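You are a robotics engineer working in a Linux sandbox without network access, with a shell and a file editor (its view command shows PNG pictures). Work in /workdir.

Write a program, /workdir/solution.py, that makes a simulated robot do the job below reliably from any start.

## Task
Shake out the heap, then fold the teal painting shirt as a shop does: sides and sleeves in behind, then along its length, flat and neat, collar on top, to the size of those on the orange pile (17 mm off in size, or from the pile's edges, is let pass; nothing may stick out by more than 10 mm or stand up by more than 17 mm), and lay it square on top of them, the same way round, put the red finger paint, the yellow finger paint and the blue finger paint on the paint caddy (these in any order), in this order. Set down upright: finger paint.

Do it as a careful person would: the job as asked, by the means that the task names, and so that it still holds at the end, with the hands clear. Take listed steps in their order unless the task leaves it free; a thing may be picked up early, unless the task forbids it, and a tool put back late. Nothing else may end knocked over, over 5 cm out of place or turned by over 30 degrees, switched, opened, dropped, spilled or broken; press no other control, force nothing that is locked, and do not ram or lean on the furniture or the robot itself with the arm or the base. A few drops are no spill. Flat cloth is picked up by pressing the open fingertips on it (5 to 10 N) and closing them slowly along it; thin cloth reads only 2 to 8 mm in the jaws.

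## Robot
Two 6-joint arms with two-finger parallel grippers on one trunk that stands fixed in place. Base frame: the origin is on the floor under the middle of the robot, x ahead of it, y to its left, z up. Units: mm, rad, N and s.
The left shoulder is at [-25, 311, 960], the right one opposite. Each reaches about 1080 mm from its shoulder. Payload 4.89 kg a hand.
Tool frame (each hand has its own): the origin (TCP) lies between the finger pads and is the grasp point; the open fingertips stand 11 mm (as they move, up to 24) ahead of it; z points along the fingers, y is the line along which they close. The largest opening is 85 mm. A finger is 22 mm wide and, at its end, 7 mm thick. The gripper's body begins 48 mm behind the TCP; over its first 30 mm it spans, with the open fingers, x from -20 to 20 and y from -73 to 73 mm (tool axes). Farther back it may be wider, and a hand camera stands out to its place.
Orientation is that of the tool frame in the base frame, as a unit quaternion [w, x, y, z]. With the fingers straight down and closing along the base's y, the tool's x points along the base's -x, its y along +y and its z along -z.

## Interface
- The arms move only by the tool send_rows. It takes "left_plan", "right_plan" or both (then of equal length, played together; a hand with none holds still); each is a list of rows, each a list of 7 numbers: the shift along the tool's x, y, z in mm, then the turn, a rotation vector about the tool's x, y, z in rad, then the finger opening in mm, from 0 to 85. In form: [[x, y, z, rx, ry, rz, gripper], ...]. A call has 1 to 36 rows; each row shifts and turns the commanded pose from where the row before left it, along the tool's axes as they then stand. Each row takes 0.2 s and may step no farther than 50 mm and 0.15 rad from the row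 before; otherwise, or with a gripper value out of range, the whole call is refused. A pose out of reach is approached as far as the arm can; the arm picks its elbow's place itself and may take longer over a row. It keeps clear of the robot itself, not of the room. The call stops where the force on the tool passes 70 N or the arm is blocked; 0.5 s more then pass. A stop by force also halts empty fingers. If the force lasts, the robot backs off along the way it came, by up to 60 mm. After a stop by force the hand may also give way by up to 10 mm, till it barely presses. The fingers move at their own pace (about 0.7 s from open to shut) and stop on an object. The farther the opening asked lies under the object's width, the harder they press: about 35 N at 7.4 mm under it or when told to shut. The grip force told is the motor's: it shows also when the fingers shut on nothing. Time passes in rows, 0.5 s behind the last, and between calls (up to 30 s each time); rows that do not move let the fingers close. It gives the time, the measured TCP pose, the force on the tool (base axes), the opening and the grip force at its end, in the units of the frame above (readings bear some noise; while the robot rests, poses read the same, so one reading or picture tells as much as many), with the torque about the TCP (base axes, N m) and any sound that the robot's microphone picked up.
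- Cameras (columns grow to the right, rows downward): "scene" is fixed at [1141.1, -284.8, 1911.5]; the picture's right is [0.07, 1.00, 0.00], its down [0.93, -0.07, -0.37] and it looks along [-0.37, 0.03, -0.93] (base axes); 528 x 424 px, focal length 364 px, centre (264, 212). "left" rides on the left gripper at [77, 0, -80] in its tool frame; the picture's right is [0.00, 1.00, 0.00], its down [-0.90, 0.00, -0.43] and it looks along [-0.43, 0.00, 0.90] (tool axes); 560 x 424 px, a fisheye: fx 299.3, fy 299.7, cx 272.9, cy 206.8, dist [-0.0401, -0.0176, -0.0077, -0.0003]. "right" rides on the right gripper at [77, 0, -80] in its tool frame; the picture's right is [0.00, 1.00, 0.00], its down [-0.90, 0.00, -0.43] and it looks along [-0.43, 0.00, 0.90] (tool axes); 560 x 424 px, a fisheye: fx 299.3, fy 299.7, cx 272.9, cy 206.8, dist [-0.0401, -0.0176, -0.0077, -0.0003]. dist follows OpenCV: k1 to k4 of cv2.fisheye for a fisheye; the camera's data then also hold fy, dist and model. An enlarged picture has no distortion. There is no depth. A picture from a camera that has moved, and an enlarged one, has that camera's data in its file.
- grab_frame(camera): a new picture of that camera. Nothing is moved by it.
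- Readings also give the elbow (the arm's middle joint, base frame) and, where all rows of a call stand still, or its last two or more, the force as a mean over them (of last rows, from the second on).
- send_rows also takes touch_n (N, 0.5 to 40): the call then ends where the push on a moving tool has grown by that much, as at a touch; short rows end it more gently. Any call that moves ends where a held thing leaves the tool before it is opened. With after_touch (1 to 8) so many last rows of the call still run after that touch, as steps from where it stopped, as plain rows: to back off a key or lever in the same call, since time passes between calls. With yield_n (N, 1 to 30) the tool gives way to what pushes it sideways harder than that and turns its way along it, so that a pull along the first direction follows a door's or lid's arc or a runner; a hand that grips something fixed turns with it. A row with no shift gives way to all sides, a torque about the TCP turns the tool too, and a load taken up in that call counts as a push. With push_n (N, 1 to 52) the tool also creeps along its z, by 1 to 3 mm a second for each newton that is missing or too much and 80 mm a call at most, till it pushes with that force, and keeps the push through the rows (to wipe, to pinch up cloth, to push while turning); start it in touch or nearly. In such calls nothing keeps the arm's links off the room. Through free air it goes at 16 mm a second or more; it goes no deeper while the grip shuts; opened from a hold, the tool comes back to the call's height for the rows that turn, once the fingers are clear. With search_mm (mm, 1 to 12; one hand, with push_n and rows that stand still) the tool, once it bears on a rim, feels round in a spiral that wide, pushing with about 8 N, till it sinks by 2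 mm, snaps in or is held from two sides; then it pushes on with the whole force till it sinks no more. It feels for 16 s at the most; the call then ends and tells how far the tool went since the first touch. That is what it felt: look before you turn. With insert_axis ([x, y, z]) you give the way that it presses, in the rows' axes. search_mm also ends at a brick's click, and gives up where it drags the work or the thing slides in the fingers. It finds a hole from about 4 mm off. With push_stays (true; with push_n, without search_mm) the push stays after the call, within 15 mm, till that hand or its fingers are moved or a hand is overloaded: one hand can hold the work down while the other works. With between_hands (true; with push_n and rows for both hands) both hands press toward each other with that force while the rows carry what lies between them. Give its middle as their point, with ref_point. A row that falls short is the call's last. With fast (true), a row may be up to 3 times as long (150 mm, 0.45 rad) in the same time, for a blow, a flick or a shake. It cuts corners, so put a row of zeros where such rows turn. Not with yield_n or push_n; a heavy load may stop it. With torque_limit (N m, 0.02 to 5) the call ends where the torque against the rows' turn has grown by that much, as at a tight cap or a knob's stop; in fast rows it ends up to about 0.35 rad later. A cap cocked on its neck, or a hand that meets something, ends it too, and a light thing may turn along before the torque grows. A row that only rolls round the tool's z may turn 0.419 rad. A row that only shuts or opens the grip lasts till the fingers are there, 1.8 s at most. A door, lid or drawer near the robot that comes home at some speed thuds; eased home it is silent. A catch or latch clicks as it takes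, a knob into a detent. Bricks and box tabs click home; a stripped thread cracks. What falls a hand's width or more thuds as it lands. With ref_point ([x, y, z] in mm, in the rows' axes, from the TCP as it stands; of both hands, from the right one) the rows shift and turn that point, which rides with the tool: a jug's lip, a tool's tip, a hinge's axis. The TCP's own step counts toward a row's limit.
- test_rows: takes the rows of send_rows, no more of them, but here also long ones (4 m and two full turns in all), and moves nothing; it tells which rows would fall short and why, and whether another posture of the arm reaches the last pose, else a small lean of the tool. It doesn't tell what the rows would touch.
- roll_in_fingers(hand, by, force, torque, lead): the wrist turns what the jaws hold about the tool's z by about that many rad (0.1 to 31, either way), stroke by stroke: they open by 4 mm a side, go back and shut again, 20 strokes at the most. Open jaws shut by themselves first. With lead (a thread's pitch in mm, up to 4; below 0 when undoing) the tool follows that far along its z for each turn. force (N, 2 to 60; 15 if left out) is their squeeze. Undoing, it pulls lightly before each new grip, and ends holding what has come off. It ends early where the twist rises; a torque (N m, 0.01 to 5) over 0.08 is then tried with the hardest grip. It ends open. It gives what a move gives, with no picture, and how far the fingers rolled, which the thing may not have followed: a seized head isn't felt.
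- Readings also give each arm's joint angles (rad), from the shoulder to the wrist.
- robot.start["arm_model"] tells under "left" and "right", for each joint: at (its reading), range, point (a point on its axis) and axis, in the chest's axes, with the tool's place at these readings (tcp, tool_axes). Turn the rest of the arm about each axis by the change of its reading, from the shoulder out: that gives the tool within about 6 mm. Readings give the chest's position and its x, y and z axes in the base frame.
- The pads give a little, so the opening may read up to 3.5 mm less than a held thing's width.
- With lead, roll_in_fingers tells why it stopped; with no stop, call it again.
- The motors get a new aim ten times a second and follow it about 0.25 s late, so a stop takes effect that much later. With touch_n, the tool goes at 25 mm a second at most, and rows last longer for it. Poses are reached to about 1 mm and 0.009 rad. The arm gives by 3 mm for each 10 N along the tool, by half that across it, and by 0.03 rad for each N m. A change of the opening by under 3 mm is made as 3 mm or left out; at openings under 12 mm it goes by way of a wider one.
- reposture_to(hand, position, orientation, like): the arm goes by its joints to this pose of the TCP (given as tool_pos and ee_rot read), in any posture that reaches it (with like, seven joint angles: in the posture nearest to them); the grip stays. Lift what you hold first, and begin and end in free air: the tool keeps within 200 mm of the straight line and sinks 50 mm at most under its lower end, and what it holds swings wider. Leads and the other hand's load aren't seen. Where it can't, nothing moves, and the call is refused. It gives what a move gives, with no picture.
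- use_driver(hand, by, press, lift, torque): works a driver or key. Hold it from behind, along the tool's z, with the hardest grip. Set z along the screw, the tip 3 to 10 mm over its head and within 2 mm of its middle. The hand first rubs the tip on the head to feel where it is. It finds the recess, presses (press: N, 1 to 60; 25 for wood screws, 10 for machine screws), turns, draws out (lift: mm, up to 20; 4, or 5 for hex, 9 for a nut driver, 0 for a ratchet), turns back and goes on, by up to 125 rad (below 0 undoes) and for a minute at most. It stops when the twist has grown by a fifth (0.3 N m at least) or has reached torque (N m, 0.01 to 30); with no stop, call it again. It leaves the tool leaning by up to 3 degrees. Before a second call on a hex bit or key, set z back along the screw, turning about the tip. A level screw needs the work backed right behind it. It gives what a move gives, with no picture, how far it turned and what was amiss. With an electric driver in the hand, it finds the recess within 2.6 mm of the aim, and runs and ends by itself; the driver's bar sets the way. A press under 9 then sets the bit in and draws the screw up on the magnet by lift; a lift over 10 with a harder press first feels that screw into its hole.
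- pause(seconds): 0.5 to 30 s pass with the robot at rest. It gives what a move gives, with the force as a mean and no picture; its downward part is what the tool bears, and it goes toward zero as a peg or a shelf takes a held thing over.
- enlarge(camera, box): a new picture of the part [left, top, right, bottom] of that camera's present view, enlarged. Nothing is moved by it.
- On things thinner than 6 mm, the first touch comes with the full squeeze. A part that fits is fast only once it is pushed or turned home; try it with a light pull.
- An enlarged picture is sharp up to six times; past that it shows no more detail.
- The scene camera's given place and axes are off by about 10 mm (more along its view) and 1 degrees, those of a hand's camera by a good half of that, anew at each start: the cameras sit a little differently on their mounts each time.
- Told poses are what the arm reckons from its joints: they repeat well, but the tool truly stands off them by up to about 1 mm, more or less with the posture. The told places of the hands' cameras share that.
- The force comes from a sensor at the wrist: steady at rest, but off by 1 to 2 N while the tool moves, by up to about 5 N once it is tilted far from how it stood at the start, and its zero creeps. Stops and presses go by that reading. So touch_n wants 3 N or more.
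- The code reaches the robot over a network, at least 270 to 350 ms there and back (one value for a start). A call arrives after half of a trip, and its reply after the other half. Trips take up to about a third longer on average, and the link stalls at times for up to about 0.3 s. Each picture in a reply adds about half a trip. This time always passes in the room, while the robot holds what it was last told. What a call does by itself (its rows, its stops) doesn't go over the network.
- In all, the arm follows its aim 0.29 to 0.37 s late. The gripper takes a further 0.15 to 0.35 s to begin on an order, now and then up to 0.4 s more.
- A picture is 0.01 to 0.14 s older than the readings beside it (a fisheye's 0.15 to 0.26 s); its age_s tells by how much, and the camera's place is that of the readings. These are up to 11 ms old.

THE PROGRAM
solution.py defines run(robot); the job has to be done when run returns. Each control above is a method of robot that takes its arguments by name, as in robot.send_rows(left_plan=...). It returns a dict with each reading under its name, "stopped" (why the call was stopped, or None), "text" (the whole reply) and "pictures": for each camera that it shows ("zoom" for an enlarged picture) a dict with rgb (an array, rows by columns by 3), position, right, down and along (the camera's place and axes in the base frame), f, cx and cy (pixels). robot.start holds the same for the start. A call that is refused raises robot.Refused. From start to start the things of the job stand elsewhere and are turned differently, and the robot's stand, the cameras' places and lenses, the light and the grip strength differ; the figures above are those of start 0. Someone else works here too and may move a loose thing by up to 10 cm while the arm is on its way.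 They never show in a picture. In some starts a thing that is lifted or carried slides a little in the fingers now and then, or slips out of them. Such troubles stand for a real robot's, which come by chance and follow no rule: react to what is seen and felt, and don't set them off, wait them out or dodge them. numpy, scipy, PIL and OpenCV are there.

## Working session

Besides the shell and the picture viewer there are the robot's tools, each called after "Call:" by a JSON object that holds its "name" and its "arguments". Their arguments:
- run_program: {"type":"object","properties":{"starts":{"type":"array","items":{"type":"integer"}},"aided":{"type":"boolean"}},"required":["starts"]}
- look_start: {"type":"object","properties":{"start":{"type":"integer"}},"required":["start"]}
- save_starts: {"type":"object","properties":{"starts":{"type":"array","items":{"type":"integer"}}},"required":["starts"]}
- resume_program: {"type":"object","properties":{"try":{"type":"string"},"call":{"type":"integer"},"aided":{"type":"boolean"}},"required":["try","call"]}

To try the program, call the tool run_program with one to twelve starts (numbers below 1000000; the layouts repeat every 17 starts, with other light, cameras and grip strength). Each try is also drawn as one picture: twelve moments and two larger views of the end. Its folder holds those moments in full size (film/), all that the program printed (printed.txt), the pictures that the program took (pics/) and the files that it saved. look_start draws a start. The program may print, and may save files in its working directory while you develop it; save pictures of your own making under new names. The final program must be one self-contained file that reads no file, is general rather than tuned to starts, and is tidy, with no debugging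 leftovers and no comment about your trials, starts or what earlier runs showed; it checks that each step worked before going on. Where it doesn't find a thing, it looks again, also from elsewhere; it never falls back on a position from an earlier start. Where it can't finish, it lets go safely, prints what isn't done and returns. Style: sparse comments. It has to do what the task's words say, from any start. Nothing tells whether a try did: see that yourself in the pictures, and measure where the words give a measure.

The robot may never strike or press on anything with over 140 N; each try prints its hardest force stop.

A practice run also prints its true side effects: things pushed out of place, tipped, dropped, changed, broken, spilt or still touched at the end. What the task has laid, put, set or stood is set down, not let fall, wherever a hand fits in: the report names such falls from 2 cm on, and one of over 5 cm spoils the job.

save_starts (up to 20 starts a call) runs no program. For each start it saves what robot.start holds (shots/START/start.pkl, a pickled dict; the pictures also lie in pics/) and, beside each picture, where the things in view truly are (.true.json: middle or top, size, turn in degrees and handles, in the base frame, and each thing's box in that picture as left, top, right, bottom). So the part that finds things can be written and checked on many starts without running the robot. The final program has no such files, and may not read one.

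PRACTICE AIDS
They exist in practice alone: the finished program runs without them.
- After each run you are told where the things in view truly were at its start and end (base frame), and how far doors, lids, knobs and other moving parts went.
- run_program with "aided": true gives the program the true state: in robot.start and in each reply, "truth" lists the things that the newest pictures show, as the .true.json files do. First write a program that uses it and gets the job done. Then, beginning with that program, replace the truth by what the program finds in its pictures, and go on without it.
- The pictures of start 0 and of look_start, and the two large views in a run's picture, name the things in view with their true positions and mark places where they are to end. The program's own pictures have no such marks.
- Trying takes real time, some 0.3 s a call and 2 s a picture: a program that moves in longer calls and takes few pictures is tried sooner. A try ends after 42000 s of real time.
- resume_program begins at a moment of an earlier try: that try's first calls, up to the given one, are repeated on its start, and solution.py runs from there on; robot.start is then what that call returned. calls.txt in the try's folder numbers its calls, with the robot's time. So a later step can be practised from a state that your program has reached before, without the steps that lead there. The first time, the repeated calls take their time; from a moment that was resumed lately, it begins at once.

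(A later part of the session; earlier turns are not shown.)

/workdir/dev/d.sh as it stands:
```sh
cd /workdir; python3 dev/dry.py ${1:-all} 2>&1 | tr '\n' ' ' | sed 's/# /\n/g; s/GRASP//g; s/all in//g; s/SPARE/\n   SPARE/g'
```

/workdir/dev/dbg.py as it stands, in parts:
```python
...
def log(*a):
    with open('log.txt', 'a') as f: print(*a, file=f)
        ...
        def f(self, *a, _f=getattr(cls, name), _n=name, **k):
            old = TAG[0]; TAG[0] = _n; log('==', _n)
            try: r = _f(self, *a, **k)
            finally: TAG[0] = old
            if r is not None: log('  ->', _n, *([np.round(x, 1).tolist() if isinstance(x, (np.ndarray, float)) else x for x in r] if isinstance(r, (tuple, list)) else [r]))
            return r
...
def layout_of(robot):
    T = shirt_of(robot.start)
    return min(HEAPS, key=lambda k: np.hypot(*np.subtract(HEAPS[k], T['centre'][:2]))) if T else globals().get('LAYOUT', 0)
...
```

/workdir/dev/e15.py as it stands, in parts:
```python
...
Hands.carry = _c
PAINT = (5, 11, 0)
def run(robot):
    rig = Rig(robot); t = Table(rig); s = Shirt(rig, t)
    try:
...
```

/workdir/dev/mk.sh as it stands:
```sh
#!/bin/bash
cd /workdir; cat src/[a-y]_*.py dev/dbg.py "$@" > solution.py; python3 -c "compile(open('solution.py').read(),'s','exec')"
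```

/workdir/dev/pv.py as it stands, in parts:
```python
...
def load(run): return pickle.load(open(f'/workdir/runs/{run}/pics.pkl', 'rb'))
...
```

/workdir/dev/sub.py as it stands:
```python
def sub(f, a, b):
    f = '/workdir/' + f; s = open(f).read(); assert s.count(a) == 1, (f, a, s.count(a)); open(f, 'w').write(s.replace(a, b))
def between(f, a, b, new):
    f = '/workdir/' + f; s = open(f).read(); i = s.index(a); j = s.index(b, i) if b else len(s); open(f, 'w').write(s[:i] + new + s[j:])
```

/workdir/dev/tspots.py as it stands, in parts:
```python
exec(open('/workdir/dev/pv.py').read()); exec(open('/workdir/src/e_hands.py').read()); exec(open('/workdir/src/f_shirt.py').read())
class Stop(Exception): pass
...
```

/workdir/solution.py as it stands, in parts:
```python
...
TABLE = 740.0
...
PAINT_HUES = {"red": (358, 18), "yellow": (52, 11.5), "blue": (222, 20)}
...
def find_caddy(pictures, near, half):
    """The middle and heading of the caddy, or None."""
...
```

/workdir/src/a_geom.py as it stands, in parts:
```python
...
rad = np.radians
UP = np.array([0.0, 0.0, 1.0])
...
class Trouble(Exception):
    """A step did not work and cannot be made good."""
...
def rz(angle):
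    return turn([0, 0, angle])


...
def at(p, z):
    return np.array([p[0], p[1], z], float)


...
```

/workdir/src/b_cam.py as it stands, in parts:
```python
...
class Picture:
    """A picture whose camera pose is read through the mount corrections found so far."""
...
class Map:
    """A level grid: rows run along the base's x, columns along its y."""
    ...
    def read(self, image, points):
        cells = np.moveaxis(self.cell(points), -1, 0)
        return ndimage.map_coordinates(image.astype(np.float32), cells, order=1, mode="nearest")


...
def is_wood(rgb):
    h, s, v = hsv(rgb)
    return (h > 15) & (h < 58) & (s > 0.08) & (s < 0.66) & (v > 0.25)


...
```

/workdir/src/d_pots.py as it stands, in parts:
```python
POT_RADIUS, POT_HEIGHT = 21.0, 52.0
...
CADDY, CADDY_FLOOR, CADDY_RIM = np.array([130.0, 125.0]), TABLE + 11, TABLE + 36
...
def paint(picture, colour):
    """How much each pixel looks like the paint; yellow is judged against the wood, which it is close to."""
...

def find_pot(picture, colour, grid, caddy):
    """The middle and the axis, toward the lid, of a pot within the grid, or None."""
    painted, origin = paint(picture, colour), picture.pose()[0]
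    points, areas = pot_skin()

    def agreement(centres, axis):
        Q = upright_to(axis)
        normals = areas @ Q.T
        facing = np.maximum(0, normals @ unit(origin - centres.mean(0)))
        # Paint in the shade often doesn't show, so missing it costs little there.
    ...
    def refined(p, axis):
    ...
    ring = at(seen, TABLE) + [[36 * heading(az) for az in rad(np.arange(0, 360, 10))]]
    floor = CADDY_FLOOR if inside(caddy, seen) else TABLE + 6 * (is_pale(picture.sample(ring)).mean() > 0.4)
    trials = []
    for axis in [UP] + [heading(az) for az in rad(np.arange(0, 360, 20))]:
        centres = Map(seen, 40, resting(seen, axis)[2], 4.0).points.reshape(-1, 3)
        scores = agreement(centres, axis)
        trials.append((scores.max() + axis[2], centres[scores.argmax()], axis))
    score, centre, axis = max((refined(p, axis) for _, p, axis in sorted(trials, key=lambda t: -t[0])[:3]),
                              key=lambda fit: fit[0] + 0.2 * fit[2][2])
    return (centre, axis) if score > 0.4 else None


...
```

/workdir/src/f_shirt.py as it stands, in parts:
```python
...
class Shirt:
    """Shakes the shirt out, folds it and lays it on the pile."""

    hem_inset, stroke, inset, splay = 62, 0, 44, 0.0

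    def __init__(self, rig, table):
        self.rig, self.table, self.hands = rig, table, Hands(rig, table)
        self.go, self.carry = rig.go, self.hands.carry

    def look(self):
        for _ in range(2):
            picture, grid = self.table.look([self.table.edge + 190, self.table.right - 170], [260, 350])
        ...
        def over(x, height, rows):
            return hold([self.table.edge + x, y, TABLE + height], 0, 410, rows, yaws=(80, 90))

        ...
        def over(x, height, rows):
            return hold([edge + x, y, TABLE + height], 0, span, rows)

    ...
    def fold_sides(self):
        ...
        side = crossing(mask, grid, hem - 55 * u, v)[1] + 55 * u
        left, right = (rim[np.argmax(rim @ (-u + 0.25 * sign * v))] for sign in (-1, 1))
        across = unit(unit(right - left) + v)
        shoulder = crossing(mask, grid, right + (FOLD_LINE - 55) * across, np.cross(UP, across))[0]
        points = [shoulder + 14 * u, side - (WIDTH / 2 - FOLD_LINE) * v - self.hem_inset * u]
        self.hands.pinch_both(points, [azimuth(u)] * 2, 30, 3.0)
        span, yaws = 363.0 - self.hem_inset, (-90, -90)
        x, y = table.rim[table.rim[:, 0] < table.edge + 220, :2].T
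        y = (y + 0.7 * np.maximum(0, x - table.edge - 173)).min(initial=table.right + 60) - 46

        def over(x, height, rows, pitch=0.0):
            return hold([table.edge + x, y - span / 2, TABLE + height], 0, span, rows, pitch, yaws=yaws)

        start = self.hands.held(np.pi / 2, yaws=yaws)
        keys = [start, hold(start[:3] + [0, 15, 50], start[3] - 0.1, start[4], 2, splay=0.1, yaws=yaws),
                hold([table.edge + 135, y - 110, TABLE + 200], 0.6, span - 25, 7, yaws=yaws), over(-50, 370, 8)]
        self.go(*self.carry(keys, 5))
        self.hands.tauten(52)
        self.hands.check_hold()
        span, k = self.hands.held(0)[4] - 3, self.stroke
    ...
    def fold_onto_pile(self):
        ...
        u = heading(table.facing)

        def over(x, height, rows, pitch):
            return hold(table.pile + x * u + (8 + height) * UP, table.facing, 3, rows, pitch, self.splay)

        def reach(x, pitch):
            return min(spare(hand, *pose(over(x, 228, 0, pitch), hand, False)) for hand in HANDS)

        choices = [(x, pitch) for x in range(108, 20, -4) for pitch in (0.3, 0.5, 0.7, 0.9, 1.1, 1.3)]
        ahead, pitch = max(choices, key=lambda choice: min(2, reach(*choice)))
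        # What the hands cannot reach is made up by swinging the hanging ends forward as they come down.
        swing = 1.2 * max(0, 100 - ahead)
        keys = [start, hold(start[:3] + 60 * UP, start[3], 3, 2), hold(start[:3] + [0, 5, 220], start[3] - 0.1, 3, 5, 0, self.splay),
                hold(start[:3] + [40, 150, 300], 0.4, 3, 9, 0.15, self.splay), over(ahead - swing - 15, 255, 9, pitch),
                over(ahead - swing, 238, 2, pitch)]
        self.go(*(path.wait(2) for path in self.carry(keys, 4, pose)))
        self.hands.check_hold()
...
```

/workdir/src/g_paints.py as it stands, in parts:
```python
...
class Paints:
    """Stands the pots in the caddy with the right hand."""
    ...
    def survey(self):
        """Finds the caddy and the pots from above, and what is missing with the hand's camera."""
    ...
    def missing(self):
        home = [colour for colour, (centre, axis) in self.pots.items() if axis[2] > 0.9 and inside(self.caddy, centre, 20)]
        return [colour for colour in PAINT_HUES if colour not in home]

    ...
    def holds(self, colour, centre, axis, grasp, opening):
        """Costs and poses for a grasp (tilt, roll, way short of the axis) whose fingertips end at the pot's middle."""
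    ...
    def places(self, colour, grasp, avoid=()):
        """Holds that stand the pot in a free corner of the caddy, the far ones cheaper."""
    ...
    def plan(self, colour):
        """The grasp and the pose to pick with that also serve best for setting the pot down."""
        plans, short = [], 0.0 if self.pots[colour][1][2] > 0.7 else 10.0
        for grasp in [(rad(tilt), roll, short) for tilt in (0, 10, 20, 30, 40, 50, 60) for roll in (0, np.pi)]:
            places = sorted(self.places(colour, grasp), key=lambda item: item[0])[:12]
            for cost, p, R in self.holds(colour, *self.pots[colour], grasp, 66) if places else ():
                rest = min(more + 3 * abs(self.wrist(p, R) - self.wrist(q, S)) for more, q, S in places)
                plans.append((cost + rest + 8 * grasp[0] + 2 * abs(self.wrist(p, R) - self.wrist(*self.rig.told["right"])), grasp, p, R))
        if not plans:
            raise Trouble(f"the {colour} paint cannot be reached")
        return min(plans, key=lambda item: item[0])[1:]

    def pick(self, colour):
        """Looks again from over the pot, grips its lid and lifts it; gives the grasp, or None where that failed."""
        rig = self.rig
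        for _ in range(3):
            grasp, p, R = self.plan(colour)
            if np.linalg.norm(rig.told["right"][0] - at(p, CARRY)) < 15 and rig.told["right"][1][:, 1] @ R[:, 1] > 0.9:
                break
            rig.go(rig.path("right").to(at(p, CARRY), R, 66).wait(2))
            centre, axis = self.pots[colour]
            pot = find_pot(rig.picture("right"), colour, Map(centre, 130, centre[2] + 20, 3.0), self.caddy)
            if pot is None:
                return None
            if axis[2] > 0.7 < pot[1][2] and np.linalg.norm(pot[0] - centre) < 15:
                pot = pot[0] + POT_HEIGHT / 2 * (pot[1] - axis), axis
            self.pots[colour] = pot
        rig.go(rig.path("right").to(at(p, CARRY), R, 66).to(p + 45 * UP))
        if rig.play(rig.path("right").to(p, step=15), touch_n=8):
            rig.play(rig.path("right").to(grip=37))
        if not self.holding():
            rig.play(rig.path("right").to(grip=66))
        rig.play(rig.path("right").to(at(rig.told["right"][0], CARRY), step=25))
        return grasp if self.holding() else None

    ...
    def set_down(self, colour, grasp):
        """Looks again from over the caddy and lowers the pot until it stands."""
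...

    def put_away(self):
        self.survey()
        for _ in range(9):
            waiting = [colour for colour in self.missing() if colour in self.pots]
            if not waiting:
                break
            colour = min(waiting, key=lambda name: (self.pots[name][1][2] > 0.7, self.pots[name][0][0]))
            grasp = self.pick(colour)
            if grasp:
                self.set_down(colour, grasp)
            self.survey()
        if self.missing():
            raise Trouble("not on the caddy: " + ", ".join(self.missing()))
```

```bash
cd /workdir; grep -n "psurvey\|pots\|== pick\|== set_down\|TROUBLE\|-> pick" runs/026_start158/log.txt | cut -c1-220; sed -n '/== pick/,$p' runs/026_start158/log.txt | cut -c1-170 | tail -42; cat dev/hook.py; cat dev/p1.py; cat dev/sub.py
```

```text
10:  spots ('left', [825, 44, 742], 'az', 19, 'tilt', 0)
38:  spots ('left', [675, -295, 744], 'az', -81, 'tilt', 10) ('right', [722, -573, 744], 'az', -261, 'tilt', 0)
48:  spots ('left', [677, -406, 744], 'az', -19, 'tilt', 45) ('right', [867, -409, 744], 'az', 1, 'tilt', 0)
59:  spots ('left', [644, -469, 744], 'az', -37, 'tilt', 55) ('right', [748, -473, 744], 'az', -207, 'tilt', 0)
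73:pots {'red': ([779, -794, 773], 2), 'yellow': ([776, -861, 775], 9), 'blue': ([600, -791, 761], 90)} caddy [933, -864, 776] 110
74:== pick
81:  -> pick 0.5 0 10.0
82:== set_down
90:pots {'red': ([779, -794, 773], 2), 'yellow': ([776, -861, 775], 10), 'blue': ([976, -886, 778], 2)} caddy [935, -865, 776] 111
91:== pick
93:TROUBLE the yellow paint cannot be reached
== pick
78 send r6 t=206.1 |r[575,-790,880]F[-1,2,1]o66.0
80 send r6 t=214.2 |r[570,-790,880]F[-1,4,0]o66.0
82 send r3 t=217.7 |r[570,-792,823]F[-1,4,1]o66.0
83 send r2 t=220.5 |r[569,-792,777]F[-1,4,1]o66.0
84 send r3 t=223.0 |r[569,-792,777]F[-1,4,2]o41.6
85 send r3 t=225.0 |r[569,-792,880]F[-1,4,0]o41.6
  -> pick 0.5 0 10.0
== set_down
86 send r8 t=230.7 |r[957,-878,879]F[0,1,-1]o41.6
== follow_caddy
89 send r3 t=234.2 |r[957,-878,870]F[-1,2,0]o41.6
90 send r6 t=238.2 stopped in row 8 (right hand): the force on the tool changed by as muc|r[958,-878,804]F[0,1,2]o41.6
91 send r2 t=239.8 |r[958,-878,804]F[0,2,1]o52.5
92 send r1 t=241.6 |r[959,-877,880]F[-1,1,0]o52.5
93 send r4 t=246.0 |l[493,-128,958]F[1,0,0]o85.3|r[523,-739,963]F[1,0,0]o52.5
pots {'red': ([779, -794, 773], 2), 'yellow': ([776, -861, 775], 10), 'blue': ([976, -886, 778], 2)} caddy [935, -865, 776] 111
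== pick
95 send r6 t=254.0 |r[778,-865,879]F[0,2,0]o66.3
TROUBLE the yellow paint cannot be reached
calibrate = lambda *a: None
dump = lambda: None
_fe = find_edge
find_edge = lambda p, y: 591 if _fe(p, y) < 615 else 641
_fp = footprint
footprint = lambda pics, grid: _fp(pics[:1], grid)
_az = rad([-135, -90, -45, 15][LAYOUT % 4])
hanging_ends = lambda *a: np.array([HOOK + [8, 0, -480] + 65 * heading(_az), HOOK + [8, 0, -500] - 40 * heading(_az)])
def _fake(sh):
    s = sh.table
    grid = Map([s.edge + 190, s.right - 170], [260, 350], 744); x, y = grid.points[..., 0] - s.edge, grid.points[..., 1]
    if TAG[0] == 'turn_over': yc = max(s.right - 185, -375); m = (x > 35) & (x < 330) & (abs(y - yc) < 165)
    elif TAG[0] == 'fold_sides': yc = max(s.right - 180, -330 + 0.9 * (s.edge - 590)); m = (x > 35 + 0.6 * abs(abs(y - yc) - 55)) & (x < 335) & (abs(y - yc) < 162)
    else: top = LEFTY[0] + 46; m = (x > 12) & (x < 186) & (y < top) & (y > top - 435)
    return m, grid
Shirt.look = _fake
_rel = Hands.release; LEFTY = [0]
def _r(s, paths, *a): LEFTY[0] = paths[0].p[1] + 20 * paths[0].R[1, 2]; _rel(s, paths, *a)
Hands.release = _r
_P = dict(zip(PAINT_HUES, [(np.array(t['centre']), UP if t['tilt'] < 45 else heading(np.pi)) for t in F.things if t['name'] == 'finger paint']))
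_C = [(at(t['centre'], 776), rad(t['yaw'])) for t in F.things if 'caddy' in t['name']][0]
find_pot = lambda p, c, *a: _P[c]
find_caddy = lambda *a: _C
_sd = Paints.set_down
def _set(s, c, g):
    _sd(s, c, g); _P[c] = at(s.rig.told['right'][0], 780), UP; log('GRASP', c, np.degrees(g[:2]).round())
Paints.set_down = _set

_rg = Hands.rigid
def _rigid(h, az):
    st, pose = _rg(h, az); log('GRASP tilts', [round(np.degrees(np.arccos(-R[2, 2] * .9999))) for p, R in h.rig.told.values()]); return st, pose
Hands.rigid = _rigid
traced(Table, 'survey'); traced(Paints, 'pick', 'set_down', 'follow_caddy')
_ps = Paints.survey
def _s(self):
    TAG[0] = 'psurvey'; _ps(self); log('pots', {c: (I(p), round(np.degrees(np.arccos(min(1, a[2]))))) for c, (p, a) in self.pots.items()}, 'caddy', I(self.caddy[0]), round(np.degrees(self.caddy[1])))
Paints.survey = _s
def run(robot):
    rig = Rig(robot); t = Table(rig)
    try: t.survey(); Paints(rig, t).put_away(); print('all in')
    except Trouble as e: log('TROUBLE', e); print(e); TAG[0] = 'trouble'; rig.picture('scene')
    finally: dump()
def sub(f, a, b):
    f = '/workdir/' + f; s = open(f).read(); assert s.count(a) == 1, (f, a, s.count(a)); open(f, 'w').write(s.replace(a, b))
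def between(f, a, b, new):
    f = '/workdir/' + f; s = open(f).read(); i = s.index(a); j = s.index(b, i) if b else len(s); open(f, 'w').write(s[:i] + new + s[j:])
```

```bash
cd /workdir; cat > /tmp/t158.py <<'EOF'
import pickle, numpy as np
src=''.join(open('/workdir/src/'+f).read() for f in sorted(__import__('os').listdir('/workdir/src')) if f.endswith('.py'))
exec(src)
E=pickle.load(open('/workdir/runs/026_start158/pics.pkl','rb'))
e=[x for x in E if x['n']==96][0]
print(e['cam'], e['tag'])
for t in e['truth']: print(t['name'], t.get('centre'), t.get('tilt'), t.get('yaw'), t.get('size'))
class T: edge=591
class R_: told=e['told']
P=Paints(R_,T); P.caddy=(np.array([935,-865,776.]),rad(111))
P.pots={'red':(np.array([779,-794,773.]),UP),'yellow':(np.array([776,-861,775.]),UP),'blue':(np.array([976,-886,778.]),UP)}
pic=Picture(e['data'],'right',e['mounts'])
pot=find_pot(pic,'yellow',Map(P.pots['yellow'][0],130,795,3.0),P.caddy); print(pot)
for pot in (pot,(pot[0],UP)):
  P.pots['yellow']=pot
  for tilt in range(0,61,10):
    for roll in (0,np.pi):
        g=(rad(tilt),roll,0.0); print(tilt,round(roll),len(P.places('yellow',g)),len(P.holds('yellow',*P.pots['yellow'],g,66)),end=' | ')
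  print()
for corner in ([29, 27, 0], [29, -27, 0], [-29, 27, 0], [-29, -27, 0]):
    slot = at(P.caddy[0] + rz(P.caddy[1]) @ corner, CADDY_FLOOR + POT_HEIGHT / 2); print(slot, np.linalg.norm((slot-P.pots['blue'][0])[:2]), [len(P.holds('yellow',slot,UP,(rad(t),r,0.),52)) for t in range(0,61,10) for r in (0,np.pi)])
EOF
python3 /tmp/t158.py
```

```text
right pick
teal painting shirt [830.0, -122.0, 794.0] None None None
finger paint [776.0, -796.0, 772.0] 0 -80.0 [42.0, 42.0, 52.0]
paint caddy [930.0, -868.0, 762.0] 5 -69.0 [130.0, 125.0, 30.0]
finger paint [773.0, -866.0, 772.0] 0 -163.0 [42.0, 42.0, 52.0]
finger paint [972.0, -891.0, 775.0] 5 -82.0 [42.0, 42.0, 52.0]
paint board [796.0, -838.0, 743.0] 0 -97.0 [160.0, 300.0, 6.0]
folded painting shirt [833.0, -131.0, 771.0] 0 -61.0 [189.0, 229.0, 21.0]
folded painting shirt [847.0, -136.0, 750.0] 0 -64.0 [189.0, 229.0, 21.0]
(array([ 775.00328758, -865.90842689,  772.09581824]), array([4.55248655e-03, 4.60667471e-04, 9.99989531e-01]))
0 0 0 32 | 0 3 0 32 | 10 0 8 32 | 10 3 4 32 | 20 0 22 27 | 20 3 12 23 | 30 0 30 23 | 30 3 21 19 | 40 0 31 21 | 40 3 26 17 | 50 0 29 16 | 50 3 24 17 | 60 0 29 0 | 60 3 20 8 | 
0 0 0 32 | 0 3 0 32 | 10 0 8 32 | 10 3 4 33 | 20 0 22 26 | 20 3 12 23 | 30 0 30 23 | 30 3 21 19 | 40 0 31 22 | 40 3 26 18 | 50 0 29 15 | 50 3 24 15 | 60 0 29 0 | 60 3 20 8 | 
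[ 899.40065795 -847.60210227  777.        ] 85.68464128986449 [0, 0, 8, 4, 13, 9, 14, 10, 11, 11, 11, 11, 11, 9]
[ 949.81400098 -828.25023299  777.        ] 63.40932213808852 [0, 0, 0, 0, 6, 2, 10, 6, 12, 8, 11, 7, 11, 6]
[ 920.18599902 -901.74976701  777.        ] 57.993601940111574 [0, 0, 0, 0, 3, 1, 6, 5, 8, 7, 7, 6, 7, 5]
[ 970.59934205 -882.39789773  777.        ] 6.491706018239741 [0, 0, 0, 0, 0, 0, 4, 1, 6, 2, 4, 4, 7, 3]
```

```bash
cd /workdir; cat > /tmp/t158b.py <<'EOF'
import pickle, numpy as np
src=''.join(open('/workdir/src/'+f).read() for f in sorted(__import__('os').listdir('/workdir/src')) if f.endswith('.py'))
exec(src)
E=pickle.load(open('/workdir/runs/026_start158/pics.pkl','rb'))
print([(x['n'],x['cam'],x['zoom'],x['tag']) for x in E if x['n']>88])
e=[x for x in E if x['n']==94][0]
class T: edge=591
class R_: told=e['told']
P=Paints(R_,T)
pic=Picture(e['data'],'scene',e['mounts'])
P.caddy=find_caddy([pic],np.array([935,-865,776.]),100); print(P.caddy)
g=Map([840,-850],[310,330],TABLE+45,3.0)
for c in PAINT_HUES: P.pots[c]=find_pot(pic,c,g,P.caddy); print(c,P.pots[c])
print(P.plan('yellow')[:2])
e=[x for x in E if x['n']==96][0]; pic=Picture(e['data'],'right',e['mounts']); R_.told=e['told']
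centre,axis=P.pots['yellow']
pot=find_pot(pic,'yellow',Map(centre,130,centre[2]+20,3.0),P.caddy); print(pot)
if axis[2] > 0.7 < pot[1][2] and np.linalg.norm(pot[0] - centre) < 15:
    pot = pot[0] + POT_HEIGHT / 2 * (pot[1] - axis), axis
P.pots['yellow']=pot; print(pot)
print(P.plan('yellow')[:2])
EOF
python3 /tmp/t158b.py; ls runs/026_start158; diff <(sed -n '/^class Paints/,/^def log/p' runs/026_start158/solution.py 2>/dev/null) <(sed -n '/^class Paints/,$p' src/g_paints.py) | head -30
```

```text
[(94, 'scene', True, 'psurvey'), (96, 'right', False, 'pick'), (97, 'scene', False, 'trouble')]
(array([ 934.71239376, -865.64597419,  776.        ]), np.float64(1.9373154697137058))
red (array([ 778.91375211, -793.78221819,  773.00707695]), array([ 0.04602935, -0.01813245,  0.99877551]))
yellow (array([ 775.99663457, -860.73869968,  775.16238897]), array([ 0.06458599, -0.15534593,  0.98574657]))
blue (array([ 975.68152515, -885.54755775,  777.18611847]), array([3.28792299e-04, 8.90588440e-03, 9.99960288e-01]))
((np.float64(0.5235987755982988), 0, 0.0), array([ 777.67587036, -864.77769388,  800.34435856]))
(array([ 809.84460021, -844.92226882,  767.        ]), array([-0.88748363, -0.46083924,  0.        ]))
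(array([ 809.84460021, -844.92226882,  767.        ]), array([-0.88748363, -0.46083924,  0.        ]))
calls.txt
film
film.png
log.txt
pics
pics.pkl
printed.txt
solution.py
164,165d163
< import time, pickle
< def log(*a):Traceback (most recent call last):
  File "/tmp/t158b.py", line 21, in <module>
    print(P.plan('yellow')[:2])
          ~~~~~~^^^^^^^^^^
  File "<string>", line 1224, in plan
Trouble: the yellow paint cannot be reached
```

```bash
cd /workdir; cat >> /tmp/t158b.py <<'EOF'
EOF
sed -i '$d' /tmp/t158b.py; cat >> /tmp/t158b.py <<'EOF'
from PIL import Image
pa=paint(pic,'yellow'); Image.fromarray(np.concatenate([pic.rgb,np.repeat((pa*255).astype(np.uint8)[...,None],3,2)],1)).save('/workdir/pics/t.png')
print(np.median(pic.rgb[is_wood(pic.rgb)],axis=0))
EOF
python3 /tmp/t158b.py | tail -1; cat dev/tpot.py; ls runs | tr '\n' ' ' | sed 's/_start/_/g' | tail -c 700
```

```text
[200. 182. 142.]
import json, time
exec(open('/workdir/dev/pv.py').read())
np.set_printoptions(precision=1, suppress=True)
for s, (raw, m) in pickle.load(open('/tmp/cal005.pkl', 'rb')).items():
    P = [Picture(d, c, m) for d, c in raw]; T = json.load(open(f'/workdir/shots/{s%17}/pics/000_scene.true.json'))['things']
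    pots = [t for t in T if t['name'] == 'finger paint']; cad = [t for t in T if 'caddy' in t['name']][0]
    for p in (P[4], P[-2], P[-1]):
        out = []; t0 = time.time()
        for c, t in zip(PAINT_HUES, pots):
            r = find_pot(p, c, Map(np.add(pots[0]['centre'], [0, -50, 0]), 260, 780, 3.0), 745)
            out.append('-' if r is None else f"{c[0]}{r[0]-t['centre']} {np.degrees(np.arccos(r[1][2])):.0f}/{t['tilt']} s{r[2]:.2f}")
        t1 = time.time(); sc, c, az = find_caddy([p], np.add(cad['centre'], [-60, 50, 0]), 200)
        print(s, p.camera[0], *out, '| caddy', (c - cad['centre'])[:2], round((np.degrees(az) - cad['yaw'] + 45) % 180 - 45), round(sc, 2), round(t1 - t0, 1), round(time.time() - t1, 1))
0 013_0 014_0 015_34 015_35 015_36 015_37 015_38 015_39 015_40 015_41 015_42 015_43 015_45 015_47 016_51 016_52 016_53 016_54 016_55 016_56 016_57 016_58 016_59 016_61 016_62 016_65 017_68 017_69 017_70 017_71 017_72 017_73 017_74 017_75 017_76 017_78 017_79 017_82 018_85 018_86 018_87 018_88 018_89 018_90 018_91 018_92 018_93 018_95 018_96 018_99 019_0 020_102 020_103 020_104 020_105 020_106 020_107 020_108 020_109 020_110 020_112 020_113 020_116 021_104 022_104 023_104 024_136 024_137 024_139 024_141 024_142 024_143 024_144 024_147 024_148 024_149 024_150 024_152 025_141 025_143 026_153 026_154 026_155 026_156 026_158 026_159 026_160 026_161 026_162 026_164 026_166 026_169 027_166 028_166 
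```

View /workdir/pics/t.png

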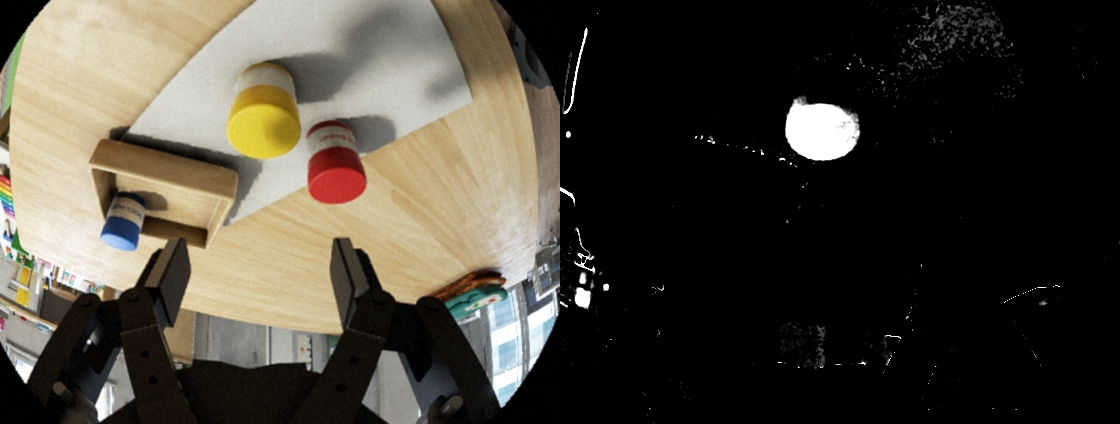

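```bash
cd /workdir; python3 - <<'EOF'
s=open('/tmp/t158b.py').read()
s=s.replace("exec(src)","exec(src.replace('''    score, centre, axis = max((refined(p, axis)''','''    print(colour, seen.round(), floor, [(round(a,2),b.round(),c.round(1)) for a,b,c in sorted(trials, key=lambda t: -t[0])[:3]], [refined(p, axis) for _, p, axis in sorted(trials, key=lambda t: -t[0])[:3]])\\n    score, centre, axis = max((refined(p, axis)'''))")
exec(s)
EOF
```

```text
[(94, 'scene', True, 'psurvey'), (96, 'right', False, 'pick'), (97, 'scene', False, 'trouble')]
(array([ 934.71239376, -865.64597419,  776.        ]), np.float64(1.9373154697137058))
red [ 779. -793.  785.] 746.0 [(np.float64(2.04), array([ 779., -793.,  772.]), array([0., 0., 1.])), (np.float64(0.39), array([ 783., -813.,  767.]), array([-0.2,  1. ,  0. ])), (np.float64(0.38), array([ 787., -809.,  767.]), array([-0.5,  0.9,  0. ]))] [(np.float64(1.057099158968932), array([ 778.91375211, -793.78221819,  773.00707695]), array([ 0.04602935, -0.01813245,  0.99877551])), (np.float64(0.4073191782653111), array([ 781.79511663, -812.56824343,  767.        ]), array([-0.11604605,  0.99324383,  0.        ])), (np.float64(0.4041602776483918), array([ 785.76296381, -812.1284883 ,  767.        ]), array([-0.34388511,  0.93901173,  0.        ]))]
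red (array([ 778.91375211, -793.78221819,  773.00707695]), array([ 0.04602935, -0.01813245,  0.99877551]))
yellow [ 776. -865.  785.] 746.0 [(np.float64(2.06), array([ 776., -865.,  772.]), array([0., 0., 1.])), (np.float64(0.45), array([ 780., -881.,  767.]), array([-0.2,  1. ,  0. ])), (np.float64(0.44), array([ 776., -881.,  767.]), array([0.2, 1. , 0. ]))] [(np.float64(1.0900067155011592), array([ 775.99663457, -860.73869968,  775.16238897]), array([ 0.06458599, -0.15534593,  0.98574657])), (np.float64(0.46482115966977183), array([ 779.20797429, -884.53545817,  767.        ]), array([-0.09589617,  0.99539134,  0.        ])), (np.float64(0.4617137325028129), array([ 774.26102557, -884.4699695 ,  767.        ]), array([0.17054216, 0.98535038, 0.        ]))]
yellow (array([ 775.99663457, -860.73869968,  775.16238897]), array([ 0.06458599, -0.15534593,  0.98574657]))
blue [ 977. -889.  785.] 751.0 [(np.float64(1.96), array([ 977., -885.,  777.]), array([0., 0., 1.])), (np.float64(0.53), array([ 993., -901.,  772.]), array([-0.8,  0.6,  0. ])), (np.float64(0.52), array([ 989., -905.,  772.]), array([-0.5,  0.9,  0. ]))] [(np.float64(0.999641200617786), array([ 975.68152515, -885.54755775,  777.18611847]), array([3.28792299e-04, 8.90588440e-03, 9.99960288e-01])), (np.float64(0.5476371417842025), array([ 993.98566244, -902.72252318,  772.        ]), array([-0.74019633,  0.6723908 ,  0.        ])), (np.float64(0.5450340577873696), array([ 991.79858869, -904.09887095,  772.        ]), array([-0.64211412,  0.76660906,  0.        ]))]
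blue (array([ 975.68152515, -885.54755775,  777.18611847]), array([3.28792299e-04, 8.90588440e-03, 9.99960288e-01]))
((np.float64(0.5235987755982988), 0, 0.0), array([ 777.67587036, -864.77769388,  800.34435856]))
yellow [ 778. -865.  795.] 746.0 [(np.float64(1.69), array([ 778., -865.,  772.]), array([0., 0., 1.])), (np.float64(0.79), array([ 806., -841.,  767.]), array([-0.8, -0.6,  0. ])), (np.float64(0.78), array([ 810., -849.,  767.]), array([-0.9, -0.3,  0. ]))] [(np.float64(0.6924118605165502), array([ 778.22221676, -865.23075734,  772.01663191]), array([ 7.40883378e-04, -2.81006569e-04,  9.99999686e-01])), (np.float64(0.8833688474506227), array([ 807.1313299 , -840.61555513,  767.        ]), array([-0.7808354 , -0.62473681,  0.        ])), (np.float64(0.8958961429241288), array([ 809.84460021, -844.92226882,  767.        ]), array([-0.88748363, -0.46083924,  0.        ]))]
(array([ 809.84460021, -844.92226882,  767.        ]), array([-0.88748363, -0.46083924,  0.        ]))
(array([ 809.84460021, -844.92226882,  767.        ]), array([-0.88748363, -0.46083924,  0.        ]))
[200. 182. 142.]
```

```bash
cd /workdir; dev/mk.sh dev/e15.py; for L in 0 3 5 6 8 9 11 12; do echo -n "L$L "; python3 dev/dry.py $L v | grep -E "^edge|spots" | sed -n '1p;5p' | tr '\n' ' ' | tr -d "'()"; echo; done; grep -h "^edge" runs/026_start15[689]/log.txt; python3 dev/an.py 26 158,159,164,153 0.8
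```

```text
L0 edge 591 right -126 pile [871, -21, 774] -0.2   spots left, [648, -331, 744], az, 0, tilt, 25 right, [732, -331, 744], az, 0, tilt, 25 
L3 edge 641 right -192 pile [923, -80, 774] -7.6   spots left, [698, -381, 744], az, -15, tilt, 40 right, [782, -381, 744], az, 0, tilt, 20 
L5 edge 591 right -243 pile [824, -117, 774] 27.8   spots left, [648, -461, 744], az, -35, tilt, 55 right, [732, -461, 744], az, 0, tilt, 20 
L6 edge 591 right -202 pile [903, -96, 774] 10.5   spots left, [648, -384, 744], az, -5, tilt, 35 right, [732, -384, 744], az, 0, tilt, 20 
L8 edge 591 right -100 pile [880, 18, 774] -11.7   spots left, [648, -274, 744], az, 0, tilt, 25 right, [732, -274, 744], az, 0, tilt, 25 
L9 edge 591 right -135 pile [893, -13, 774] -20.6   spots left, [648, -301, 744], az, 0, tilt, 25 right, [732, -301, 744], az, 0, tilt, 25 
L11 edge 591 right -176 pile [843, -60, 774] -15.5   spots left, [648, -361, 744], az, 0, tilt, 30 right, [732, -361, 744], az, 0, tilt, 20 
L12 edge 591 right -135 pile [859, -33, 774] 4.8   spots left, [648, -355, 744], az, 0, tilt, 30 right, [732, -355, 744], az, 0, tilt, 20 
edge 640.0 right -212 pile [901, -95, 774] -8.2
edge 593.0 right -258 pile [837, -128, 774] 28.1
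edge 592.0 right -217 pile [899, -110, 774] 10.5
153  | w [167,169,164] h0h1t2t3n [28,83,29,112,75] top 772 | x -109..116 225x204 89/-87 100/-92 111/-86 tips 62 n 15 top 820 med 812
158  | w [177,176,176] h0h1t2t3n [56,121,45,136,80] top 769 | x -107..118 225x217 96/-86 108/-106 102/-98 tips -20 n 29 top 819 med 807 TROUBLE the yellow paint cannot be reached
159  | w [171,165,181] h0h1t2t3n [21,129,44,129,71] top 775 | x -107..119 226x209 93/-91 108/-93 109/-97 tips 30 n 27 top 817 med 808
164  | w [180,172,184] h0h1t2t3n [46,144,55,131,72] top 778 | x -109..111 220x211 84/-81 95/-87 107/-100 tips 36 n 14 top 836 med 810
```

View /workdir/pics/st.png

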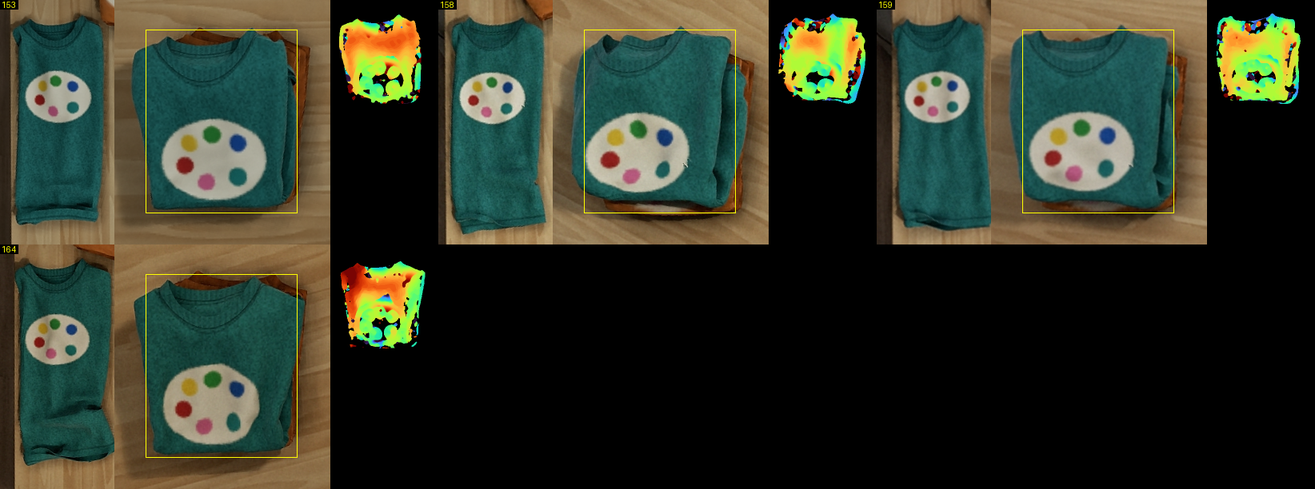

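```bash
cd /workdir; for s in 153 154 155 158 159 160 161 162 164 166 169; do echo -n "$s $(grep -h ahead runs/026_start$s/log.txt) "; python3 dev/an.py 26 $s | sed 's/.*| x/x/' | cut -c1-90; done; grep -n "over(ahead\|over(-10\|over(-71\|swing =" runs/026_start169/solution.py; python3 dev/an.py 26 169,154,160 0.8 >/dev/null
```

```text
153   ahead 108 pitch 0.5 x -109..116 225x204 89/-87 100/-92 111/-86 tips 62 n 15 top 820 med 812
154   ahead 72 pitch 1.1 x -108..111 219x209 85/-83 96/-92 103/-105 tips 27 n -2 top 826 med 814
155   ahead 96 pitch 1.1 x -113..106 219x225 94/-90 98/-106 107/-118 tips 10 n -12 top 820 med 806
158   ahead 108 pitch 0.3 x -107..118 225x217 96/-86 108/-106 102/-98 tips -20 n 29 top 819 med 807 TROUBLE the yell
159   ahead 108 pitch 0.7 x -107..119 226x209 93/-91 108/-93 109/-97 tips 30 n 27 top 817 med 808
160   ahead 72 pitch 1.1 x -110..111 221x199 82/-77 89/-93 99/-99 tips 59 n -11 top 824 med 814
161   ahead 108 pitch 0.5 x -105..118 223x205 95/-85 106/-90 115/-88 tips 62 n 25 top 820 med 808
162   ahead 108 pitch 0.9 x -108..118 226x223 86/-89 96/-101 113/-107 tips 6 n 22 top 817 med 810
164   ahead 108 pitch 0.5 x -109..111 220x211 84/-81 95/-87 107/-100 tips 36 n 14 top 836 med 810
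166   ahead 80 pitch 1.1 x -105..123 228x225 91/-77 101/-91 117/-103 tips 30 n 17 top 819 med 808
169   ahead 32 pitch 1.1 x -116..98 214x202 81/-77 87/-102 81/-111 tips 54 n -18 top 830 med 811
1119:        swing = 1.2 * max(0, 100 - ahead)
1121:                hold(start[:3] + [40, 150, 300], 0.4, 3, 9, 0.15), over(ahead - swing - 15, 255, 9, pitch),
1122:                over(ahead - swing, 238, 2, pitch)]
1125:        keys = [keys[-1], over(ahead, 230, 2, pitch), over(ahead - 3, 196, 1, pitch), over(-10, 108, 6, max(0.7, pitch)),
1126:                over(-71, 40, 4, 1.0), over(-94, 14, 3, 1.0)]
```

View /workdir/pics/st.png

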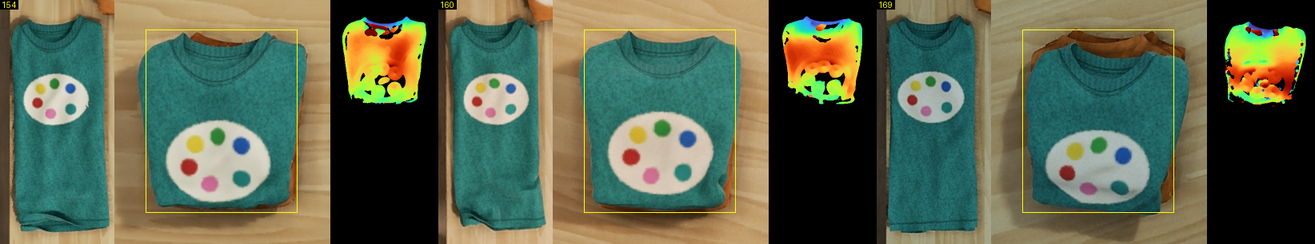

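```bash
cd /workdir; python3 - <<'EOF'
exec(open('/workdir/dev/sub.py').read())
f='src/f_shirt.py'
sub(f,"hem_inset, stroke, inset, splay = 62, 0, 44, 0.0","hem_inset, stroke, inset, splay = 46, 0, 44, 0.0")
sub(f,"""        y = (y + 0.7 * np.maximum(0, x - table.edge - 173)).min(initial=table.right + 60) - 46
""","""        y = (y + 0.7 * np.maximum(0, x - table.edge - 173)).min(initial=table.right + 60) - 46
        # The collar may come to lie on the pile's corner where the left hand would not reach the strip's middle otherwise.
        y += np.clip(600 - np.sqrt(990 ** 2 - table.edge ** 2) - y, 0, 40)
""")
sub(f,"swing = 1.2 * max(0, 100 - ahead)","swing = max(0, 96 - ahead) * (0.9 + max(0, 96 - ahead) / 130)")
sub(f,"over(ahead - 3, 196, 1, pitch)","over(ahead - 3, 196 - swing ** 2 / 450, 1, pitch)")
sub(f,"range(108, 20, -4)","range(104, 20, -4)")
sub(f,"over(-10, 108, 6, max(0.7, pitch)),\n                over(-71, 40, 4, 1.0), over(-94, 14, 3, 1.0)]","over(-14, 108, 6, max(0.7, pitch)),\n                over(-75, 40, 4, 1.0), over(-98, 14, 3, 1.0)]")
f='src/d_pots.py'
sub(f,'''def find_pot(picture, colour, grid, caddy):
    """The middle and the axis, toward the lid, of a pot within the grid, or None."""''','''def find_pot(picture, colour, grid, caddy, standing=0.2):
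    """The middle and the axis, toward the lid, of a pot within the grid, or None; standing favours an upright one."""''')
sub(f,"fit[0] + 0.2 * fit[2][2]","fit[0] + standing * fit[2][2]")
f='src/g_paints.py'
sub(f,"Map(centre, 130, centre[2] + 20, 3.0), self.caddy)","Map(centre, 130, centre[2] + 20, 3.0), self.caddy, 0.6 * axis[2])")
between(f,"    def put_away(self):",None,'''    def put_away(self):
        tries = dict.fromkeys(PAINT_HUES, 0)
        self.survey()
        while waiting := [colour for colour in self.missing() if colour in self.pots and tries[colour] < 4]:
            colour = min(waiting, key=lambda name: (tries[name], self.pots[name][1][2] > 0.7, self.pots[name][0][0]))
            tries[colour] += 1
            if grasp := self.pick(colour):
                self.set_down(colour, grasp)
            self.survey()
        if self.missing():
            raise Trouble("not on the caddy: " + ", ".join(self.missing()))


''')
sub(f,'''        """The grasp and the pose to pick with that also serve best for setting the pot down."""''','''        """The grasp and the pose to pick with that also serve best for setting the pot down, or None."""''')
sub(f,'''        if not plans:
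            raise Trouble(f"the {colour} paint cannot be reached")
        return min(plans, key=lambda item: item[0])[1:]
''','''        return min(plans, key=lambda item: item[0])[1:] if plans else None
''')
sub(f,'''            grasp, p, R = self.plan(colour)
''','''            if not (plan := self.plan(colour)):
                return None
            grasp, p, R = plan
''')
sub('dev/e15.py',"PAINT = (5, 11, 0)","PAINT = (5, 11, 0)\ndef variant(s, k):\n    s.hem_inset, s.inset = ((42, 44), (48, 50), (48, 44), (42, 50))[k % 4]; log('VAR', s.hem_inset, s.inset)")
sub('dev/e15.py',"    try:\n        t.survey()","    try:\n        variant(s, layout_of(robot)); t.survey()")
EOF
python3 --version; dev/mk.sh dev/e15.py; dev/d.sh
```

```text
Python 3.13.15

0 t 241   tilts [25, 25]   ahead 104 pitch 0.5  blue [ 30. 180.]  red [ 20. 180.]  yellow [20.  0.] 
1 t 167   tilts [35, 25]   ahead 56 pitch 1.1 
2 t 165   tilts [25, 25]   ahead 100 pitch 1.1 
3 t 165     
   SPARE gap fold_sides -3 4 / 21 [697, -319, 831] [934, -375, 832]  tilts [40, 20]   ahead 104 pitch 1.1 
4 t 167   tilts [25, 25]   ahead 92 pitch 1.1 
5 t 251   tilts [45, 20]   ahead 104 pitch 0.3  blue [30.  0.]  yellow [ 30. 180.]  red [40.  0.] 
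6 t 164   tilts [35, 20]   ahead 104 pitch 0.5 
7 t 166   tilts [35, 25]   ahead 60 pitch 1.3 
8 t 166   tilts [25, 25]   ahead 104 pitch 0.5 
9 t 165   tilts [30, 30]    
   SPARE gap fold_onto_pile -8 7 / 32 [651, -289, 964] [731, -298, 964]   ahead 104 pitch 0.9 
10 t 163   tilts [25, 25]   ahead 104 pitch 0.7 
11 t 244   tilts [30, 30]    
   SPARE gap fold_onto_pile -19 8 / 32 [654, -337, 984] [733, -351, 984]   ahead 104 pitch 0.5  blue [ 30. 180.]  red [ 40. 180.]  yellow [30.  0.] 
12 t 165   tilts [30, 20]   ahead 104 pitch 0.5 
13 t 167   tilts [35, 25]   ahead 64 pitch 1.3 
14 t 166   tilts [25, 25]   ahead 104 pitch 0.5 
15 t 163   tilts [35, 25]   ahead 104 pitch 1.1 
16 t 166   tilts [25, 25]    
   SPARE gap fold_onto_pile -1 9 / 32 [705, -23, 999] [786, -48, 1000]   ahead 40 pitch 1.1 
```

```bash
cd /workdir; python3 - <<'EOF'
exec(open('/workdir/dev/sub.py').read())
sub('dev/e15.py',"s.hem_inset, s.inset = ((42, 44), (48, 50), (48, 44), (42, 50))[k % 4]; log('VAR', s.hem_inset, s.inset)","s.hem_inset, s.splay = ((42, 0), (48, .07), (48, 0), (42, .07))[k % 4]; log('VAR', s.hem_inset, s.splay)")
EOF
dev/mk.sh dev/e15.py; dev/d.sh | grep -B1 SPARE
```

```text
3 t 165     
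   SPARE gap fold_sides -3 4 / 21 [697, -319, 831] [934, -375, 832]  tilts [35, 20]    
   SPARE gap fold_onto_pile -23 8 / 32 [695, -315, 983] [785, -332, 984]   ahead 104 pitch 1.1 
--
9 t 165   tilts [25, 25]    
   SPARE gap fold_onto_pile -9 8 / 32 [649, -276, 984] [737, -293, 984]   ahead 104 pitch 0.7 
--
15 t 163   tilts [25, 25]    
   SPARE gap fold_onto_pile -13 6 / 32 [696, -161, 937] [784, -167, 937]   ahead 104 pitch 1.1 
16 t 166   tilts [25, 25]    
   SPARE gap fold_onto_pile -1 9 / 32 [705, -23, 999] [786, -48, 1000]   ahead 40 pitch 1.1 
```

```bash
cd /workdir; python3 - <<'EOF'
exec(open('/workdir/dev/sub.py').read())
sub('dev/e15.py',"s.hem_inset, s.splay = ((42, 0), (48, .07), (48, 0), (42, .07))[k % 4]; log('VAR', s.hem_inset, s.splay)","s.hem_inset = (42, 48, 48, 42)[k % 4]; log('VAR', s.hem_inset)")
EOF
dev/mk.sh dev/e15.py; dev/d.sh | grep -B1 SPARE
```

```text
3 t 165     
   SPARE gap fold_sides -3 4 / 21 [697, -319, 831] [934, -375, 832]  tilts [35, 20]   ahead 104 pitch 1.1 
--
16 t 166   tilts [25, 25]    
   SPARE gap fold_onto_pile -1 9 / 32 [705, -23, 999] [786, -48, 1000]   ahead 40 pitch 1.1 
```

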